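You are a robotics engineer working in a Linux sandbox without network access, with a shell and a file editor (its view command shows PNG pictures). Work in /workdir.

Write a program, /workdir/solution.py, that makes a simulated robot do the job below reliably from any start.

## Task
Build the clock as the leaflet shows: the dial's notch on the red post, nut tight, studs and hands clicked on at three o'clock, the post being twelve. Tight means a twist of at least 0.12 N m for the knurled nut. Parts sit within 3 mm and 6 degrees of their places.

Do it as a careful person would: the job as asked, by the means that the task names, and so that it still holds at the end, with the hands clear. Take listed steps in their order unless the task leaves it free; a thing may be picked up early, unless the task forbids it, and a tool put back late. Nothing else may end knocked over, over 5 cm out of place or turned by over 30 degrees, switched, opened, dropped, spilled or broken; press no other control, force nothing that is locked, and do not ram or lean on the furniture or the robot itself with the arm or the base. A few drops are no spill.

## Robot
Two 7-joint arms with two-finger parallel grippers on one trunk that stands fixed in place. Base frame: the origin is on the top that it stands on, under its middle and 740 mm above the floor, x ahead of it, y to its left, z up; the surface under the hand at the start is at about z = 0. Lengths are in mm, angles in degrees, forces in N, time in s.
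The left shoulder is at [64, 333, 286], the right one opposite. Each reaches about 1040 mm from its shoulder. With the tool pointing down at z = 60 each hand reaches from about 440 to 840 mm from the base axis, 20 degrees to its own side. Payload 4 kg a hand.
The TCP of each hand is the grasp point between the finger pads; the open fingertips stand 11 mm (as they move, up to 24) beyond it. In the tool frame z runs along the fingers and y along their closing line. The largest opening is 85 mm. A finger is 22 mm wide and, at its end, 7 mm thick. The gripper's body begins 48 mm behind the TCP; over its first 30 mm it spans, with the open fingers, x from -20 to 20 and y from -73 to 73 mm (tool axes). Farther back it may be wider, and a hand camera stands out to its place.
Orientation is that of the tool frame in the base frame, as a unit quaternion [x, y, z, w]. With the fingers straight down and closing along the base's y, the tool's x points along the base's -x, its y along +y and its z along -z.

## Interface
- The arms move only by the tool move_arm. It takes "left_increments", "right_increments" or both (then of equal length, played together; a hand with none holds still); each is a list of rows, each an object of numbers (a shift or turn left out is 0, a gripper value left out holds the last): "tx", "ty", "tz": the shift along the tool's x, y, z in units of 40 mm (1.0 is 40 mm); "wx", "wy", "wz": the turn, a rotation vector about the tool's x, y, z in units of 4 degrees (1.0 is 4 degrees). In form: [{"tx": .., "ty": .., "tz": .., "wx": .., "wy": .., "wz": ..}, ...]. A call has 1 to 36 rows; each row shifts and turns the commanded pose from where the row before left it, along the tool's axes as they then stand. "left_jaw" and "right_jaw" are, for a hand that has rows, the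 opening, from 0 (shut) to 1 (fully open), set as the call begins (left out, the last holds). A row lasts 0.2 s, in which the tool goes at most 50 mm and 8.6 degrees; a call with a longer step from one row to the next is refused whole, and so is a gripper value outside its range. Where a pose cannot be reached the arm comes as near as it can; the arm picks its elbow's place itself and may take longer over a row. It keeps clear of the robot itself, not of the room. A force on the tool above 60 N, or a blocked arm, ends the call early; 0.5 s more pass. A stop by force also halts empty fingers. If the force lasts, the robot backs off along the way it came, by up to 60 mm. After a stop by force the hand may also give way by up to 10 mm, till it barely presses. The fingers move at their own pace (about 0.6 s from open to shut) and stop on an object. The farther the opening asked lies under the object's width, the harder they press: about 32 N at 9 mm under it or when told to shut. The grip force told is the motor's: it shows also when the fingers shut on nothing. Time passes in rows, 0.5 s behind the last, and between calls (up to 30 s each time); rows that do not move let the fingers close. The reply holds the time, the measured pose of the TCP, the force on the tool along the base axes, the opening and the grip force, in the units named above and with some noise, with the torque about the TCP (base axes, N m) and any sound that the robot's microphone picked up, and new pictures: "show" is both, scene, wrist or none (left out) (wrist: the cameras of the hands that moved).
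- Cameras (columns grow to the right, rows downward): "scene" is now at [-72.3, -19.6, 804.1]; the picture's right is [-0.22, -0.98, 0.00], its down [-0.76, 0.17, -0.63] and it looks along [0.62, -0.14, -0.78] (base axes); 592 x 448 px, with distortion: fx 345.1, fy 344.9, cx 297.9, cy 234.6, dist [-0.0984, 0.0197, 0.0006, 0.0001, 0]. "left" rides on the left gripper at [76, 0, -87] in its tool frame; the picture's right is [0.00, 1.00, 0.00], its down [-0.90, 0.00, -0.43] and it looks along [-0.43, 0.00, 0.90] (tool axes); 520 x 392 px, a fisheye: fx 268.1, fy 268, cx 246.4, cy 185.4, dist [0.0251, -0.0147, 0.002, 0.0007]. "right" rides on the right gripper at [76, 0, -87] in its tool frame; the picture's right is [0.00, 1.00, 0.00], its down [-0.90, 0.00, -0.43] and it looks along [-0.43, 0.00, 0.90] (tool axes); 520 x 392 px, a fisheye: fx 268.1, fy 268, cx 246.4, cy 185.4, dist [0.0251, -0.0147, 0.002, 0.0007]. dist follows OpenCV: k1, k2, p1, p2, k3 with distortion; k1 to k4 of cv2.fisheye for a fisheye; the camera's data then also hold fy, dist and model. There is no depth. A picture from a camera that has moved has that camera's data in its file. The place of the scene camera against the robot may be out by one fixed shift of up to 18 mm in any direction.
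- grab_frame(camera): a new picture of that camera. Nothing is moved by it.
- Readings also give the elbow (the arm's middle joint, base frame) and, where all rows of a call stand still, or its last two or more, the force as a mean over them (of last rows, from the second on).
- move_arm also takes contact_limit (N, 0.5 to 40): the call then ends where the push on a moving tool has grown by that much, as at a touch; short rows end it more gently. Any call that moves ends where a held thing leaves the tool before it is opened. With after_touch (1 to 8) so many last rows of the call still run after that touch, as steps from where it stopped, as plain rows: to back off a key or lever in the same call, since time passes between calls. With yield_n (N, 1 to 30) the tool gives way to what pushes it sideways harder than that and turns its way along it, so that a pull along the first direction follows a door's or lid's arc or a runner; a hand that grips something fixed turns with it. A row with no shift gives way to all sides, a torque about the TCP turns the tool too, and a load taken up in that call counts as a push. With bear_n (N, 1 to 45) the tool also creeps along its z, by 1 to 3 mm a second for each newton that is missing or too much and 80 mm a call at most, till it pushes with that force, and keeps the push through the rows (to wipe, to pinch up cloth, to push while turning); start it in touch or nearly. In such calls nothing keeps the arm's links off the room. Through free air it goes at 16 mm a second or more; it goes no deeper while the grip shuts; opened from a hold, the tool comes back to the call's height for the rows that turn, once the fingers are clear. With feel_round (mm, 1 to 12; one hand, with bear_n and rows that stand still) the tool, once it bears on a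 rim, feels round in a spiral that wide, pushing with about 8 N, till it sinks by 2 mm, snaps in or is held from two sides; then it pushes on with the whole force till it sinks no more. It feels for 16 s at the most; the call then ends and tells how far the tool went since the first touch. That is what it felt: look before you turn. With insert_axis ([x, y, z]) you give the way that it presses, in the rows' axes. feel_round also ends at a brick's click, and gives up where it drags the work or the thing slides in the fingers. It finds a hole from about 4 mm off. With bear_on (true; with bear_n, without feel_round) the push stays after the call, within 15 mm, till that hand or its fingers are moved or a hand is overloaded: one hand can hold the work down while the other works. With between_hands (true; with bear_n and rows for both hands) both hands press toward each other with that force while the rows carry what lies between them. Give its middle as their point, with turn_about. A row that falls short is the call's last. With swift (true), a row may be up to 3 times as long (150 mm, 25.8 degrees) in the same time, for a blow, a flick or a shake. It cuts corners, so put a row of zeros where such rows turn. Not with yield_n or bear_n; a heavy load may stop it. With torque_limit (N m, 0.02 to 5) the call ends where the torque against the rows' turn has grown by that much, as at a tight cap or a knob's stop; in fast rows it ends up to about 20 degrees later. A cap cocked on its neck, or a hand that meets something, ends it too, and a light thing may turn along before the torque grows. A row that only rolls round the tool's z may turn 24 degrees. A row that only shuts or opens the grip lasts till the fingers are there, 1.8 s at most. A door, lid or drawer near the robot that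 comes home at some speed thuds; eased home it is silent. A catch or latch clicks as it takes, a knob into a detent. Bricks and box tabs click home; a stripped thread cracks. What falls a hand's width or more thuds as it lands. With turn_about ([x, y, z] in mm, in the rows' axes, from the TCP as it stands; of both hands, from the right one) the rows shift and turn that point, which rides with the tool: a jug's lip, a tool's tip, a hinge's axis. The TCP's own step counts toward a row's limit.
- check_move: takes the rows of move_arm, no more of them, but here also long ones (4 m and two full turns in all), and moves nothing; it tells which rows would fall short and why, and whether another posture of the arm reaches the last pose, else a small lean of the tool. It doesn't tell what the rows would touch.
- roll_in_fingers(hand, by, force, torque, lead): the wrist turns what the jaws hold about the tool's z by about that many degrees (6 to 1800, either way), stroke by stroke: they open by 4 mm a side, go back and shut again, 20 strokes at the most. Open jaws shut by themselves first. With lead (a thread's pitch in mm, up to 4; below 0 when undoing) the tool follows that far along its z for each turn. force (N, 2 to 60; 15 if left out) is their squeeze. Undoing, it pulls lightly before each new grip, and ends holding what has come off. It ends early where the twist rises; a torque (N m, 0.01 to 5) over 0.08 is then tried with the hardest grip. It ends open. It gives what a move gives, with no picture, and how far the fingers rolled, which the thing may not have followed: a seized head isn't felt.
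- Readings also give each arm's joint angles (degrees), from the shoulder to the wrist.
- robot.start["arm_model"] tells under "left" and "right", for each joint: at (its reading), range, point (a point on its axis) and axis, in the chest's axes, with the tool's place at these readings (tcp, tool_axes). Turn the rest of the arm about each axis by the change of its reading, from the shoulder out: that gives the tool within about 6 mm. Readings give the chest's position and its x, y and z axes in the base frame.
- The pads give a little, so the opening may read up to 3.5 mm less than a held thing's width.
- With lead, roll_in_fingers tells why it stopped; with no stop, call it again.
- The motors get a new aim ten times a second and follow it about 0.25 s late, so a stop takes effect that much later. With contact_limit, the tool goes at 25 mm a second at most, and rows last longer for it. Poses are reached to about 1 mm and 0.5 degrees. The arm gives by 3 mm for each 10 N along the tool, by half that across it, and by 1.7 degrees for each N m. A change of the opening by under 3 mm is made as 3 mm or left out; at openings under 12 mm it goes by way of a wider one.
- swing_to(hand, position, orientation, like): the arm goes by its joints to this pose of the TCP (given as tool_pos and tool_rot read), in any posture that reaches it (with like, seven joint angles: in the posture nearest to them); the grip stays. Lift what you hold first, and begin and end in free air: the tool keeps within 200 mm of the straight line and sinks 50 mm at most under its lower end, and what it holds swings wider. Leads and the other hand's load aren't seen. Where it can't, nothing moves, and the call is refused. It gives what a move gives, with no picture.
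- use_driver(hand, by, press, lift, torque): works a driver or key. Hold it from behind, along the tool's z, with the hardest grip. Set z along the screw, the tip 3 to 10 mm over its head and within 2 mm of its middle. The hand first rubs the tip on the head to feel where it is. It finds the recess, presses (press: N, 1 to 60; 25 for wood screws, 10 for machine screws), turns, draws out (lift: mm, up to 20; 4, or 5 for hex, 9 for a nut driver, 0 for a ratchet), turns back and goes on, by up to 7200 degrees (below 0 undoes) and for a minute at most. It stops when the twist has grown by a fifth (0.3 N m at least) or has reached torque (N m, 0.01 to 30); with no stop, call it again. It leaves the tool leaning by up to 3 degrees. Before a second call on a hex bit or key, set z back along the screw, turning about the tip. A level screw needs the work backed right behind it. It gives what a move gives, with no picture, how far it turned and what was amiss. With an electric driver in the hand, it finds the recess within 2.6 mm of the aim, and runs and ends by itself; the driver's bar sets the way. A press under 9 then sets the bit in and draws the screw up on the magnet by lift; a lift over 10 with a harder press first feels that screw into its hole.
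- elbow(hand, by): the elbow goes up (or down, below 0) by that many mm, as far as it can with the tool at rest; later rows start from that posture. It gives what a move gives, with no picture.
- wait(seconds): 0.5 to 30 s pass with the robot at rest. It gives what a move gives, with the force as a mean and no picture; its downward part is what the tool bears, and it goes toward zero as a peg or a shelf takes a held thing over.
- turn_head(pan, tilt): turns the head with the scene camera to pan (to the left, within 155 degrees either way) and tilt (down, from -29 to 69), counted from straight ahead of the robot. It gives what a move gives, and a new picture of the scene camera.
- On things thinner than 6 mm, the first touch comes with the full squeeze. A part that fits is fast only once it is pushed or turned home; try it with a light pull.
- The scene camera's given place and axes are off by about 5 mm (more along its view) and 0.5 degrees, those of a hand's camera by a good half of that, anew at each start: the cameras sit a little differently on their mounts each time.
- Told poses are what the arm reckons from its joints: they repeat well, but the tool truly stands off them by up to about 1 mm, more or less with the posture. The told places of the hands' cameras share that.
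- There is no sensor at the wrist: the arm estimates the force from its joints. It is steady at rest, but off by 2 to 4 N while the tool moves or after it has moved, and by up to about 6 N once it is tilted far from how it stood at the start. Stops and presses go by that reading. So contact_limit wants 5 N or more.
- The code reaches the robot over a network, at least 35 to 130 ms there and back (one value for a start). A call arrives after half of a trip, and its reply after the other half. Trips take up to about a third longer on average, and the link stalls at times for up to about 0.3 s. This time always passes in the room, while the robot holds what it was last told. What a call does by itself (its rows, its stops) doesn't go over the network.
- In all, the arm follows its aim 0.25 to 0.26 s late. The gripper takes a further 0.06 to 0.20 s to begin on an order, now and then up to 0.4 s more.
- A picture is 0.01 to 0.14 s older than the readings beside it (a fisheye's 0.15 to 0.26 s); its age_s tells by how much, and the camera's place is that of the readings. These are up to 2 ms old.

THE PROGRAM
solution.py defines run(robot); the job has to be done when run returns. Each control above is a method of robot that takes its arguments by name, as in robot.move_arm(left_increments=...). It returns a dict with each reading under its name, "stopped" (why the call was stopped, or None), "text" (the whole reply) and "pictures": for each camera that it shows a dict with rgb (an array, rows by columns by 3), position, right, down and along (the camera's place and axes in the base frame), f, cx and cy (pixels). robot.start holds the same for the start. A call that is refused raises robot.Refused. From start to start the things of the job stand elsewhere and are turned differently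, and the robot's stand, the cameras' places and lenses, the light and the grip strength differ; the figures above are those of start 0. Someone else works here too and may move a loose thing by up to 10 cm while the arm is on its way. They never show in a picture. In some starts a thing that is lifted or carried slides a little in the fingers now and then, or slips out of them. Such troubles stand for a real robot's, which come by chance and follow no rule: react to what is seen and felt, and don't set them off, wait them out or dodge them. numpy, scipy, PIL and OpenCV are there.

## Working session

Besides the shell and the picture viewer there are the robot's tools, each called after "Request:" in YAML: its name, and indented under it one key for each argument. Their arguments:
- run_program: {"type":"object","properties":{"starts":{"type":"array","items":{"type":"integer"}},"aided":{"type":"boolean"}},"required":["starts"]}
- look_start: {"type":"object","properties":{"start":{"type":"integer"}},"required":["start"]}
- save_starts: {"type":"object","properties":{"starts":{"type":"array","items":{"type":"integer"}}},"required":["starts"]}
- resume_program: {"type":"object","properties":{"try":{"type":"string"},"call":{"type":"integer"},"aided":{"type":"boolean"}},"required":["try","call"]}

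Start 0 reads:
t: 0.0
left_tool_pos: [374.0, -41.3, 352.6]
left_tool_rot: [0.0, 1.0, -0.001, 0.0]
left_ft_force: [0.0, 0.0, 0.0]
left_ft_torque: [0.0, 0.0, 0.0]
left_finger_gap: 85.1
left_grip_force: 0.0
left_joint angles: [51.6, 24.0, 3.4, 67.4, -1.4, 88.6, 131.5]
left_elbow: [171.0, 199.2, 670.0]
right_tool_pos: [472.4, -585.8, 249.9]
right_tool_rot: [-0.001, 1.0, 0.0, 0.0]
right_ft_force: [0.0, 0.0, 0.0]
right_ft_torque: [0.0, 0.0, 0.0]
right_finger_gap: 85.1
right_grip_force: 0.0
right_joint angles: [-16.0, 27.4, 25.1, 83.3, -11.9, 71.9, -137.6]
right_elbow: [246.8, -389.9, 658.0]
chest position: [0.0, 0.1, 285.9]
chest axes: [[1.0, 0.0004, 0.0], [-0.0004, 1.0, 0.0], [0.0, 0.0, 1.0]]
head pan, tilt: [-12.5, 50.8]
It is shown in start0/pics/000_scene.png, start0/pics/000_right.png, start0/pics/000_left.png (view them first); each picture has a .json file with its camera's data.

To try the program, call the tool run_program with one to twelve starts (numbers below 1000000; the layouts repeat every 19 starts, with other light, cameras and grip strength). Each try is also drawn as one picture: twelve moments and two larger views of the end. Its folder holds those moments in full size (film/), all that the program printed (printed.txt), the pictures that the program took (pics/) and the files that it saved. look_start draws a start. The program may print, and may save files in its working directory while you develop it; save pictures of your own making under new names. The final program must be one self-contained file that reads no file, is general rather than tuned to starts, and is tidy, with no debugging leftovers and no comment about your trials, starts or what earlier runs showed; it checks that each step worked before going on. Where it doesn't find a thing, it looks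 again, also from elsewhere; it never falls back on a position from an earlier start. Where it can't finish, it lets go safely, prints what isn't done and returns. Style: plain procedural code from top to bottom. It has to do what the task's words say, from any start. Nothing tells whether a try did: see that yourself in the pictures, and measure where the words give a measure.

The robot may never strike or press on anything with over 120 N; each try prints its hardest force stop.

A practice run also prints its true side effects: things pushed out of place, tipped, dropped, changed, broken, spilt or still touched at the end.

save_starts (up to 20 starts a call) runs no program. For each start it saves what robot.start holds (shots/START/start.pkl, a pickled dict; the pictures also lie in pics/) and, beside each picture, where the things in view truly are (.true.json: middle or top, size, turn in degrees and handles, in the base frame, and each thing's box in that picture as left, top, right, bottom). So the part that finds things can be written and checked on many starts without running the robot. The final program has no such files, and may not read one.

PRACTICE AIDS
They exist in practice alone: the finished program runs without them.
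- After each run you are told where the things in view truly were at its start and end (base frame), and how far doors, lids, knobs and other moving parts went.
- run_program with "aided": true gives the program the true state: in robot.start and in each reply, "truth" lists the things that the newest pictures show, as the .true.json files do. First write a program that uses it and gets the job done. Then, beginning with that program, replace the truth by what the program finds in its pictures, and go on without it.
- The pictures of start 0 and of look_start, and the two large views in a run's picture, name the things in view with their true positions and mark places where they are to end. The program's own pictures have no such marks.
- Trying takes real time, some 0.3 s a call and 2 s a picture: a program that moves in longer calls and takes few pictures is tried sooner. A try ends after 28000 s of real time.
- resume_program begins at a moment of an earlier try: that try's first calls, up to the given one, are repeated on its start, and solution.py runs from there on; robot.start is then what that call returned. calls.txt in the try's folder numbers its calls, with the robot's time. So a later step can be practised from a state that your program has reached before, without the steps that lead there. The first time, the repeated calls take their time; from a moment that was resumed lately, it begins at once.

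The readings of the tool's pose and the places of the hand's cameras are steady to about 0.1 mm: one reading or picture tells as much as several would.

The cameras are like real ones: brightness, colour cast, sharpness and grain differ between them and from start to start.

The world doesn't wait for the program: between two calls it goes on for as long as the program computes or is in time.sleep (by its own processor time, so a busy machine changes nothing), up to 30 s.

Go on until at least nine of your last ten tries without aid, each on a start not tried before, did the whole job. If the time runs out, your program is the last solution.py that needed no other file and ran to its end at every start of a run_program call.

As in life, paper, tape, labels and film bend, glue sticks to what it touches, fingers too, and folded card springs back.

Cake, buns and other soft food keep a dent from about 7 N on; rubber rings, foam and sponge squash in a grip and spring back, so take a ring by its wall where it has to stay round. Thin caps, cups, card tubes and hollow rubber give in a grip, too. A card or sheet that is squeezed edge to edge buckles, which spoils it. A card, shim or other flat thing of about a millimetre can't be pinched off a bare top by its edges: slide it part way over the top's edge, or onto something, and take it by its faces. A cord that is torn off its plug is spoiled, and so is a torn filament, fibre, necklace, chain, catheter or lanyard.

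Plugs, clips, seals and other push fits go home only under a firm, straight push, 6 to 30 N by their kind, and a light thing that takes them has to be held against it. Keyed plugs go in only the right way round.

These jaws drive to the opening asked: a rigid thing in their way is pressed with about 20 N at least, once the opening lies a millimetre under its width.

```bash
cd /workdir; ls -laR . | head -50; cat start0/pics/*.json; nproc; free -g; python3 -V; python3 -c "import cv2, scipy, numpy; print(cv2.__version__, scipy.__version__, numpy.__version__)"
```

```text
.:
total 16
drwxr-xr-x  4 agent agent 4096 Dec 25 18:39 .
drwxr-xr-x 22 root  root  4096 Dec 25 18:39 ..
drwxr-xr-x  2 agent agent 4096 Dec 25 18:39 pics
drwxr-xr-x  3 agent agent 4096 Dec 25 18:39 start0

./pics:
total 8
drwxr-xr-x 2 agent agent 4096 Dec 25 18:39 .
drwxr-xr-x 4 agent agent 4096 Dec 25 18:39 ..

./start0:
total 12
drwxr-xr-x 3 agent agent 4096 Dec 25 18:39 .
drwxr-xr-x 4 agent agent 4096 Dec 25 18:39 ..
drwxr-xr-x 2 agent agent 4096 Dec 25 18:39 pics

./start0/pics:
total 960
drwxr-xr-x 2 agent agent   4096 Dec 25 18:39 .
drwxr-xr-x 3 agent agent   4096 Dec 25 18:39 ..
-rw-r--r-- 1 agent agent    266 Jan  1  1970 000_left.json
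-rw-r--r-- 1 agent agent 278010 Jan  1  1970 000_left.png
-rw-r--r-- 1 agent agent    269 Jan  1  1970 000_right.json
-rw-r--r-- 1 agent agent 308931 Jan  1  1970 000_right.png
-rw-r--r-- 1 agent agent    273 Jan  1  1970 000_scene.json
-rw-r--r-- 1 agent agent 372293 Jan  1  1970 000_scene.png
{"position": [299.5, -41.5, 439.0], "right": [-0.001, 1.0, -0.0019], "down": [0.902, 0.0016, 0.4317], "along": [0.4317, -0.0014, -0.902], "f": 268.1, "cx": 246.4, "cy": 185.4, "fy": 268.0, "dist": [0.0251, -0.0147, 0.002, 0.0007], "model": "fisheye", "age_s": 0.194}{"position": [396.1, -586.4, 336.8], "right": [-0.0013, 1.0, -0.0005], "down": [0.9015, 0.0013, 0.4327], "along": [0.4327, 0.0001, -0.9015], "f": 268.1, "cx": 246.4, "cy": 185.4, "fy": 268.0, "dist": [0.0251, -0.0147, 0.002, 0.0007], "model": "fisheye", "age_s": 0.217}{"position": [-72.3, -19.6, 804.1], "right": [-0.2169, -0.9762, 0.0], "down": [-0.7567, 0.1681, -0.6318], "along": [0.6168, -0.137, -0.7751], "f": 345.1, "cx": 297.9, "cy": 234.6, "fy": 344.9, "dist": [-0.0984, 0.0197, 0.0006, 0.0001, 0], "model": "radial", "age_s": 0.044}2
               total        used        free      shared  buff/cache   available
Mem:               3           0           3           0           0           3
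Swap:              0           0           0
Python 3.13.15
4.12.0 1.16.1 2.3.5
```

View /workdir/start0/pics/000_scene.png

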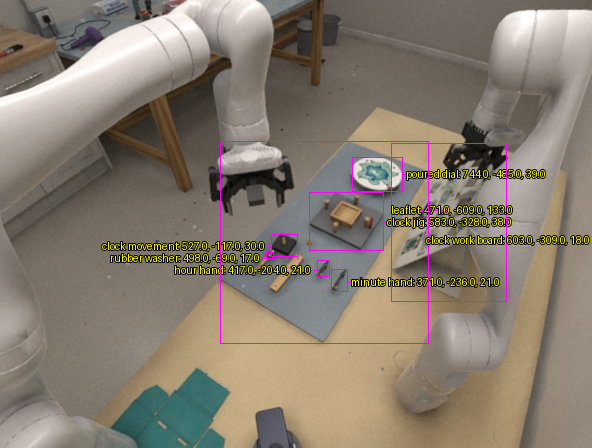

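View /workdir/start0/pics/000_right.png

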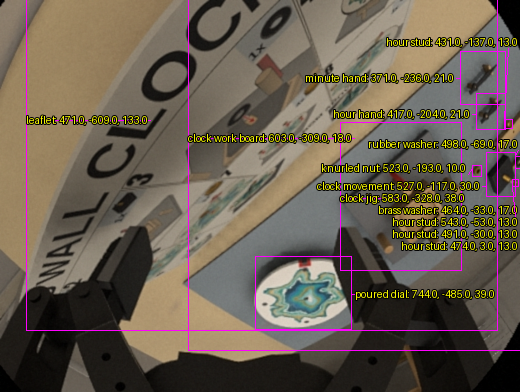

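View /workdir/start0/pics/000_left.png

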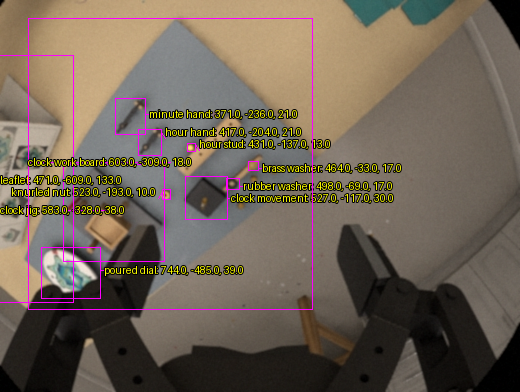

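Request:
save_starts:
  starts: [0,1,2,3,4,5,6,7,8,9,10,11,12,13,14,15,16,17,18]

```text
shots/0: start.pkl, pics/000_scene.true.json, pics/000_right.true.json, pics/000_left.true.json
shots/1: start.pkl, pics/000_scene.true.json, pics/000_right.true.json, pics/000_left.true.json
shots/2: start.pkl, pics/000_scene.true.json, pics/000_right.true.json, pics/000_left.true.json
start 3: the simulator could not run this start; take another
shots/4: start.pkl, pics/000_scene.true.json, pics/000_right.true.json, pics/000_left.true.json
shots/5: start.pkl, pics/000_scene.true.json, pics/000_right.true.json, pics/000_left.true.json
shots/6: start.pkl, pics/000_scene.true.json, pics/000_right.true.json, pics/000_left.true.json
shots/7: start.pkl, pics/000_scene.true.json, pics/000_right.true.json, pics/000_left.true.json
shots/8: start.pkl, pics/000_scene.true.json, pics/000_right.true.json, pics/000_left.true.json
shots/9: start.pkl, pics/000_scene.true.json, pics/000_right.true.json, pics/000_left.true.json
shots/10: start.pkl, pics/000_scene.true.json, pics/000_right.true.json, pics/000_left.true.json
shots/11: start.pkl, pics/000_scene.true.json, pics/000_right.true.json, pics/000_left.true.json
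shots/12: start.pkl, pics/000_scene.true.json, pics/000_right.true.json, pics/000_left.true.json
shots/13: start.pkl, pics/000_scene.true.json, pics/000_right.true.json, pics/000_left.true.json
shots/14: start.pkl, pics/000_scene.true.json, pics/000_right.true.json, pics/000_left.true.json
shots/15: start.pkl, pics/000_scene.true.json, pics/000_right.true.json, pics/000_left.true.json
shots/16: start.pkl, pics/000_scene.true.json, pics/000_right.true.json, pics/000_left.true.json
shots/17: start.pkl, pics/000_scene.true.json, pics/000_right.true.json, pics/000_left.true.json
shots/18: start.pkl, pics/000_scene.true.json, pics/000_right.true.json, pics/000_left.true.json
```

```bash
cd /workdir; ls shots/0 shots/0/pics; cat shots/0/pics/000_scene.true.json; echo; cat shots/0/pics/000_left.true.json; python3 -c "
import pickle
s=pickle.load(open('shots/0/start.pkl','rb'))
for k,v in s.items():
    if k=='pictures':
        for c,p in v.items(): print(c,{a:(b if a!='rgb' else b.shape) for a,b in p.items()})
    else: print(repr(k),v)
"
```

```text
shots/0:
pics
start.pkl

shots/0/pics:
000_left.json
000_left.png
000_left.true.json
000_right.json
000_right.png
000_right.true.json
000_scene.json
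000_scene.png
000_scene.true.json
{"time_s": 0.0, "things": [{"name": "clock jig", "centre": [583.0, -328.0, 38.0], "size": [164.0, 176.0, 63.0], "yaw": 134.0, "tilt": 0, "foot_top_z": [6.0, 69.0], "box": [309, 192, 383, 250]}, {"name": "clock movement", "centre": [527.0, -117.0, 30.0], "size": [56.0, 56.0, 48.0], "yaw": -41.0, "tilt": 0, "foot_top_z": [6.0, 55.0], "box": [271, 234, 297, 256]}, {"name": "rubber washer", "centre": [498.0, -69.0, 17.0], "size": [22.0, 22.0, 2.0], "yaw": 134.0, "tilt": 0, "foot_top_z": [16.0, 18.0], "box": [266, 252, 273, 258]}, {"name": "poured dial", "centre": [744.0, -485.0, 39.0], "size": [170.0, 170.0, 6.0], "yaw": 99.0, "tilt": 0, "foot_top_z": [36.0, 42.0], "box": [352, 157, 402, 191]}, {"name": "brass washer", "centre": [464.0, -33.0, 17.0], "size": [16.0, 16.0, 2.0], "yaw": 134.0, "tilt": 0, "foot_top_z": [16.0, 18.0]}, {"name": "knurled nut", "centre": [523.0, -193.0, 10.0], "size": [16.0, 16.0, 8.0], "yaw": 104.0, "tilt": 0, "foot_top_z": [6.0, 14.0]}, {"name": "hour stud", "centre": [431.0, -137.0, 13.0], "size": [12.0, 12.0, 13.0], "yaw": -152.0, "tilt": 0, "foot_top_z": [6.0, 19.0]}, {"name": "hour stud", "centre": [543.0, -53.0, 13.0], "size": [12.0, 12.0, 13.0], "yaw": 35.0, "tilt": 0, "foot_top_z": [6.0, 19.0]}, {"name": "hour stud", "centre": [491.0, -30.0, 13.0], "size": [12.0, 12.0, 13.0], "yaw": 170.0, "tilt": 0, "foot_top_z": [6.0, 19.0]}, {"name": "hour stud", "centre": [474.0, 3.0, 13.0], "size": [12.0, 12.0, 13.0], "yaw": 62.0, "tilt": 0, "foot_top_z": [6.0, 19.0]}, {"name": "hour hand", "centre": [417.0, -204.0, 21.0], "size": [61.0, 12.0, 6.0], "yaw": 134.0, "tilt": 0, "foot_top_z": [18.0, 24.0], "box": [317, 260, 329, 276]}, {"name": "minute hand", "centre": [371.0, -236.0, 21.0], "size": [12.0, 80.0, 6.0], "yaw":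 44.0, "tilt": 0, "foot_top_z": [18.0, 24.0], "box": [331, 269, 347, 291]}, {"name": "leaflet", "centre": [471.0, -609.0, 133.0], "size": [420.0, 193.0, 265.0], "yaw": 138.0, "tilt": 0, "foot_top_z": [0.0, 265.0], "box": [391, 143, 506, 301]}, {"name": "clock work board", "centre": [603.0, -309.0, 18.0], "size": [760.0, 335.0, 36.0], "yaw": 134.0, "tilt": 0, "foot_top_z": [0.0, 36.0], "box": [220, 141, 428, 343]}]}
{"time_s": 0.0, "things": [{"name": "clock jig", "centre": [583.0, -328.0, 38.0], "size": [164.0, 176.0, 63.0], "yaw": 134.0, "tilt": 0, "foot_top_z": [6.0, 69.0], "box": [63, 164, 164, 261]}, {"name": "clock movement", "centre": [527.0, -117.0, 30.0], "size": [56.0, 56.0, 48.0], "yaw": -41.0, "tilt": 0, "foot_top_z": [6.0, 55.0], "box": [185, 176, 227, 219]}, {"name": "rubber washer", "centre": [498.0, -69.0, 17.0], "size": [22.0, 22.0, 2.0], "yaw": 134.0, "tilt": 0, "foot_top_z": [16.0, 18.0], "box": [226, 178, 239, 189]}, {"name": "poured dial", "centre": [744.0, -485.0, 39.0], "size": [170.0, 170.0, 6.0], "yaw": 99.0, "tilt": 0, "foot_top_z": [36.0, 42.0], "box": [41, 247, 100, 298]}, {"name": "brass washer", "centre": [464.0, -33.0, 17.0], "size": [16.0, 16.0, 2.0], "yaw": 134.0, "tilt": 0, "foot_top_z": [16.0, 18.0], "box": [248, 161, 258, 170]}, {"name": "knurled nut", "centre": [523.0, -193.0, 10.0], "size": [16.0, 16.0, 8.0], "yaw": 104.0, "tilt": 0, "foot_top_z": [6.0, 14.0], "box": [162, 189, 170, 199]}, {"name": "hour stud", "centre": [431.0, -137.0, 13.0], "size": [12.0, 12.0, 13.0], "yaw": -152.0, "tilt": 0, "foot_top_z": [6.0, 19.0], "box": [187, 143, 195, 151]}, {"name": "hour stud", "centre": [543.0, -53.0, 13.0], "size": [12.0, 12.0, 13.0], "yaw": 35.0, "tilt": 0, "foot_top_z": [6.0, 19.0]}, {"name": "hour stud", "centre": [491.0, -30.0, 13.0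], "size": [12.0, 12.0, 13.0], "yaw": 170.0, "tilt": 0, "foot_top_z": [6.0, 19.0]}, {"name": "hour stud", "centre": [474.0, 3.0, 13.0], "size": [12.0, 12.0, 13.0], "yaw": 62.0, "tilt": 0, "foot_top_z": [6.0, 19.0]}, {"name": "hour hand", "centre": [417.0, -204.0, 21.0], "size": [61.0, 12.0, 6.0], "yaw": 134.0, "tilt": 0, "foot_top_z": [18.0, 24.0], "box": [138, 129, 161, 155]}, {"name": "minute hand", "centre": [371.0, -236.0, 21.0], "size": [12.0, 80.0, 6.0], "yaw": 44.0, "tilt": 0, "foot_top_z": [18.0, 24.0], "box": [115, 98, 145, 134]}, {"name": "leaflet", "centre": [471.0, -609.0, 133.0], "size": [420.0, 193.0, 265.0], "yaw": 138.0, "tilt": 0, "foot_top_z": [0.0, 265.0], "box": [-56, 55, 73, 302]}, {"name": "clock work board", "centre": [603.0, -309.0, 18.0], "size": [760.0, 335.0, 36.0], "yaw": 134.0, "tilt": 0, "foot_top_z": [0.0, 36.0], "box": [28, 18, 312, 309]}]}'stopped' None
'text' t: 0.0
left_tool_pos: [374.0, -41.3, 352.6]
left_tool_rot: [0.0, 1.0, -0.001, 0.0]
left_ft_force: [0.0, 0.0, 0.0]
left_ft_torque: [0.0, 0.0, 0.0]
left_finger_gap: 85.1
left_grip_force: 0.0
left_joint angles: [51.6, 24.0, 3.4, 67.4, -1.4, 88.6, 131.5]
left_elbow: [171.0, 199.2, 670.0]
right_tool_pos: [472.4, -585.8, 249.9]
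right_tool_rot: [-0.001, 1.0, 0.0, 0.0]
right_ft_force: [0.0, 0.0, 0.0]
right_ft_torque: [0.0, 0.0, 0.0]
right_finger_gap: 85.1
right_grip_force: 0.0
right_joint angles: [-16.0, 27.4, 25.1, 83.3, -11.9, 71.9, -137.6]
right_elbow: [246.8, -389.9, 658.0]
chest position: [0.0, 0.1, 285.9]
chest axes: [[1.0, 0.0004, 0.0], [-0.0004, 1.0, 0.0], [0.0, 0.0, 1.0]]
head pan, tilt: [-12.5, 50.8]
't' 0.0
'left_tool_pos' [374.0, -41.3, 352.6]
'left_tool_rot' [0.0, 1.0, -0.001, 0.0]
'left_ft_force' [0.0, 0.0, 0.0]
'left_ft_torque' [0.0, 0.0, 0.0]
'left_finger_gap' 85.1
'left_grip_force' 0.0
'left_joint angles' [51.6, 24.0, 3.4, 67.4, -1.4, 88.6, 131.5]
'left_elbow' [171.0, 199.2, 670.0]
'right_tool_pos' [472.4, -585.8, 249.9]
'right_tool_rot' [-0.001, 1.0, 0.0, 0.0]
'right_ft_force' [0.0, 0.0, 0.0]
'right_ft_torque' [0.0, 0.0, 0.0]
'right_finger_gap' 85.1
'right_grip_force' 0.0
'right_joint angles' [-16.0, 27.4, 25.1, 83.3, -11.9, 71.9, -137.6]
'right_elbow' [246.8, -389.9, 658.0]
'chest position' [0.0, 0.1, 285.9]
'chest axes' [[1.0, 0.0004, 0.0], [-0.0004, 1.0, 0.0], [0.0, 0.0, 1.0]]
'head pan, tilt' [-12.5, 50.8]
scene {'position': array([-72.3, -19.6, 804.1]), 'right': array([-0.2169, -0.9762,  0.    ]), 'down': array([-0.7567,  0.1681, -0.6318]), 'along': array([ 0.6168, -0.137 , -0.7751]), 'f': 345.1, 'cx': 297.9, 'cy': 234.6, 'fy': 344.9, 'dist': array([-0.0984,  0.0197,  0.0006,  0.0001,  0.    ]), 'model': 'radial', 'age_s': 0.044, 'rgb': (448, 592, 3)}
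right {'position': array([ 396.1, -586.4,  336.8]), 'right': array([-1.3e-03,  1.0e+00, -5.0e-04]), 'down': array([0.9015, 0.0013, 0.4327]), 'along': array([ 4.327e-01,  1.000e-04, -9.015e-01]), 'f': 268.1, 'cx': 246.4, 'cy': 185.4, 'fy': 268.0, 'dist': array([ 0.0251, -0.0147,  0.002 ,  0.0007]), 'model': 'fisheye', 'age_s': 0.217, 'rgb': (392, 520, 3)}
left {'position': array([299.5, -41.5, 439. ]), 'right': array([-0.001 ,  1.    , -0.0019]), 'down': array([0.902 , 0.0016, 0.4317]), 'along': array([ 0.4317, -0.0014, -0.902 ]), 'f': 268.1, 'cx': 246.4, 'cy': 185.4, 'fy': 268.0, 'dist': array([ 0.0251, -0.0147,  0.002 ,  0.0007]), 'model': 'fisheye', 'age_s': 0.194, 'rgb': (392, 520, 3)}
'arm_model' {'left': {'at': [51.64, 24.04, 3.4, 67.37, -1.45, 88.58, 131.48], 'range': [[-175.0, 175.0], [-126.0, 126.0], [-175.0, 175.0], [2.0, 145.0], [-175.0, 175.0], [-117.0, 117.0], [-175.0, 175.0]], 'point': [[60.0, 330.0, -128.3], [64.2, 333.3, 0.0], [122.4, 270.1, 192.2], [170.8, 198.7, 384.2], [304.1, 38.4, 379.0], [374.2, -41.0, 376.5], [374.0, -41.4, 209.0]], 'axis': [[0.0, 0.0, -1.0], [0.7841, 0.6207, 0.0], [0.2528, -0.3194, 0.9133], [0.7491, 0.662, 0.0241], [0.6624, -0.7487, -0.0239], [0.7489, 0.6627, -0.0011], [-0.0002, -0.0014, -1.0]], 'slides': [False, False, False, False, False, False, False], 'tcp': [373.9, -41.6, 67.0], 'tool_axes': [[-1.0, -0.0004, 0.0002], [-0.0004, 1.0, -0.0014], [-0.0002, -0.0014, -1.0]]}, 'right': {'at': [-16.03, 27.38, 25.09, 83.27, -11.85, 71.93, -137.63], 'range': [[-175.0, 175.0], [-126.0, 126.0], [-175.0, 175.0], [2.0, 145.0], [-175.0, 175.0], [-117.0, 117.0], [-175.0, 175.0]], 'point': [[60.0, -330.0, -128.3], [58.5, -335.2, 0.0], [149.7, -368.0, 186.8], [246.6, -389.8, 372.4], [397.1, -518.4, 306.6], [471.7, -586.1, 273.8], [471.9, -586.0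, 106.4]], 'axis': [[0.0, 0.0, 1.0], [0.2762, 0.9611, 0.0], [-0.442, 0.127, -0.888], [0.612, 0.7664, -0.195], [-0.703, 0.6402, 0.3096], [0.6734, 0.7393, 0.0003], [-0.0006, 0.0002, 1.0]], 'slides': [False, False, False, False, False, False, False], 'tcp': [472.0, -586.0, -35.7], 'tool_axes': [[-1.0, -0.0008, -0.0006], [-0.0008, 1.0, -0.0002], [0.0006, -0.0002, -1.0]]}}
```

```bash
cd /workdir; mkdir -p v; cat > mont.py <<'E'
import sys, cv2, numpy as np
def mont(files,out,cols=3,scale=1.0):
    ims=[cv2.imread(f) if isinstance(f,str) else f for f in files]
    h=max(i.shape[0] for i in ims); w=max(i.shape[1] for i in ims)
    rows=(len(ims)+cols-1)//cols
    M=np.zeros((rows*h,cols*w,3),np.uint8)
    for k,i in enumerate(ims):
        M[k//cols*h:k//cols*h+i.shape[0],k%cols*w:k%cols*w+i.shape[1]]=i
        if isinstance(files[k],str): cv2.putText(M,files[k][-28:],(k%cols*w+3,k//cols*h+12),0,0.4,(0,255,255),1)
    if scale!=1: M=cv2.resize(M,None,fx=scale,fy=scale,interpolation=cv2.INTER_CUBIC if scale>1 else cv2.INTER_AREA)
    cv2.imwrite(out,M)
if __name__=='__main__':
    mont(sys.argv[4:],sys.argv[1],int(sys.argv[2]),float(sys.argv[3]))
E
python3 mont.py v/a.png 3 1 shots/{0,1,2,4,5,6,7,8,9}/pics/000_scene.png
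python3 mont.py v/b.png 3 1 shots/{10,11,12,13,14,15,16,17,18}/pics/000_scene.png
python3 - <<'E'
import json,glob,pickle,numpy as np
for s in [0,1,2]+list(range(4,19)):
    d={}
    for f in glob.glob(f'shots/{s}/pics/*.true.json'):
        for t in json.load(open(f))['things']:
            d[(t['name'],tuple(t['centre']))]=t
    st=pickle.load(open(f'shots/{s}/start.pkl','rb'))
    print(s,st['left_tool_pos'],st['right_tool_pos'],st['head pan, tilt'])
    for k,t in sorted(d.items()):
        if t['name'] in('clock work board','leaflet','clock jig'): print('    ',t['name'],t['centre'],t['size'],t['yaw'])
E
```

```text
0 [374.0, -41.3, 352.6] [472.4, -585.8, 249.9] [-12.5, 50.8]
     clock jig [583.0, -328.0, 38.0] [164.0, 176.0, 63.0] 134.0
     clock work board [603.0, -309.0, 18.0] [760.0, 335.0, 36.0] 134.0
     leaflet [471.0, -609.0, 133.0] [420.0, 193.0, 265.0] 138.0
1 [459.7, -9.9, 360.8] [460.9, -424.7, 253.1] [-39.6, 57.1]
     clock jig [617.0, -343.0, 38.0] [164.0, 176.0, 63.0] 137.0
     clock work board [629.0, -346.0, 18.0] [760.0, 335.0, 36.0] 135.0
     leaflet [446.0, -555.0, 133.0] [420.0, 193.0, 265.0] 135.0
2 [371.9, -53.3, 264.9] [427.3, -555.2, 264.2] [-15.2, 50.2]
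     clock jig [591.0, -340.0, 38.0] [164.0, 176.0, 63.0] 134.0
     clock work board [611.0, -320.0, 18.0] [760.0, 335.0, 36.0] 134.0
     leaflet [472.0, -616.0, 133.0] [420.0, 193.0, 265.0] 141.0
4 [453.3, -75.9, 329.5] [435.4, -501.8, 324.0] [-21.8, 46.3]
     clock jig [645.0, -472.0, 38.0] [164.0, 176.0, 63.0] 135.0
     clock work board [665.0, -452.0, 18.0] [760.0, 335.0, 36.0] 135.0
     leaflet [425.0, -639.0, 133.0] [420.0, 193.0, 265.0] 140.0
5 [368.8, -74.3, 360.6] [380.9, -477.5, 321.5] [-35.1, 52.9]
     clock jig [653.0, -436.0, 38.0] [164.0, 176.0, 63.0] -129.0
     leaflet [514.0, -680.0, 133.0] [420.0, 193.0, 265.0] 138.0
6 [537.0, -80.7, 328.2] [430.4, -434.1, 254.0] [-18.7, 39.9]
     clock jig [639.0, -385.0, 38.0] [164.0, 176.0, 63.0] 135.0
     clock work board [659.0, -364.0, 18.0] [760.0, 335.0, 36.0] 135.0
     leaflet [400.0, -553.0, 133.0] [420.0, 193.0, 265.0] 135.0
7 [458.7, -30.9, 359.1] [443.7, -496.8, 283.7] [-38.5, 50.9]
     clock jig [707.0, -456.0, 38.0] [164.0, 176.0, 63.0] 134.0
     clock work board [728.0, -436.0, 18.0] [760.0, 335.0, 36.0] 134.0
     leaflet [483.0, -652.0, 133.0] [420.0, 193.0, 265.0] 140.0
8 [459.7, -8.2, 359.4] [476.1, -582.4, 255.1] [-31.1, 41.6]
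     clock jig [680.0, -437.0, 38.0] [164.0, 176.0, 63.0] 135.0
     clock work board [700.0, -417.0, 18.0] [760.0, 335.0, 36.0] 135.0
     leaflet [509.0, -630.0, 133.0] [420.0, 193.0, 265.0] 136.0
9 [373.0, -49.4, 268.3] [480.0, -579.3, 264.4] [-41.8, 39.0]
     clock jig [680.0, -437.0, 38.0] [164.0, 176.0, 63.0] 135.0
     clock work board [700.0, -417.0, 18.0] [760.0, 335.0, 36.0] 135.0
     leaflet [496.0, -629.0, 133.0] [420.0, 193.0, 265.0] 133.0
10 [459.5, 20.1, 360.0] [483.6, -490.1, 311.7] [-39.9, 60.3]
     clock jig [604.0, -355.0, 38.0] [164.0, 176.0, 63.0] 135.0
     clock work board [624.0, -334.0, 18.0] [760.0, 335.0, 36.0] 135.0
     leaflet [374.0, -532.0, 133.0] [420.0, 193.0, 265.0] 131.0
11 [539.3, -66.5, 327.7] [434.1, -452.4, 300.5] [-36.2, 53.1]
     clock jig [666.0, -415.0, 38.0] [164.0, 176.0, 63.0] 135.0
     clock work board [686.0, -395.0, 18.0] [760.0, 335.0, 36.0] 135.0
     leaflet [502.0, -637.0, 133.0] [420.0, 193.0, 265.0] 130.0
12 [540.7, -58.4, 330.9] [349.6, -510.7, 360.7] [-19.9, 48.6]
     clock jig [613.0, -420.0, 38.0] [164.0, 176.0, 63.0] 130.0
     leaflet [461.0, -617.0, 133.0] [420.0, 193.0, 265.0] 141.0
13 [452.2, -83.7, 263.5] [403.5, -480.3, 322.2] [-16.8, 51.3]
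     clock jig [609.0, -366.0, 38.0] [164.0, 176.0, 63.0] 135.0
     clock work board [629.0, -346.0, 18.0] [760.0, 335.0, 36.0] 135.0
     leaflet [378.0, -527.0, 133.0] [420.0, 193.0, 265.0] 128.0
14 [451.3, -87.3, 297.6] [464.7, -483.8, 355.7] [-31.2, 49.4]
     clock jig [726.0, -394.0, 38.0] [164.0, 176.0, 63.0] -46.0
     clock work board [700.0, -417.0, 18.0] [760.0, 335.0, 36.0] 135.0
     leaflet [441.0, -559.0, 133.0] [420.0, 193.0, 265.0] 133.0
15 [453.1, -77.0, 351.6] [393.7, -546.2, 360.6] [-33.2, 41.9]
     clock jig [550.0, -377.0, 38.0] [164.0, 176.0, 63.0] 44.0
     leaflet [382.0, -506.0, 133.0] [420.0, 193.0, 265.0] 132.0
16 [373.8, -41.9, 269.8] [431.9, -606.7, 287.9] [-41.2, 44.0]
     clock jig [645.0, -472.0, 38.0] [164.0, 176.0, 63.0] 135.0
     clock work board [665.0, -452.0, 18.0] [760.0, 335.0, 36.0] 135.0
     leaflet [441.0, -664.0, 133.0] [420.0, 193.0, 265.0] 127.0
17 [459.0, -28.7, 360.8] [427.0, -632.1, 316.5] [-25.8, 47.3]
     clock jig [603.0, -392.0, 38.0] [164.0, 176.0, 63.0] 132.0
     leaflet [407.0, -577.0, 133.0] [420.0, 193.0, 265.0] 141.0
18 [460.1, -6.2, 360.1] [436.4, -422.8, 345.4] [-6.6, 50.8]
     clock jig [723.0, -323.0, 38.0] [164.0, 176.0, 63.0] -51.0
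     clock work board [665.0, -382.0, 18.0] [760.0, 335.0, 36.0] 135.0
     leaflet [493.0, -642.0, 133.0] [420.0, 193.0, 265.0] 127.0
```

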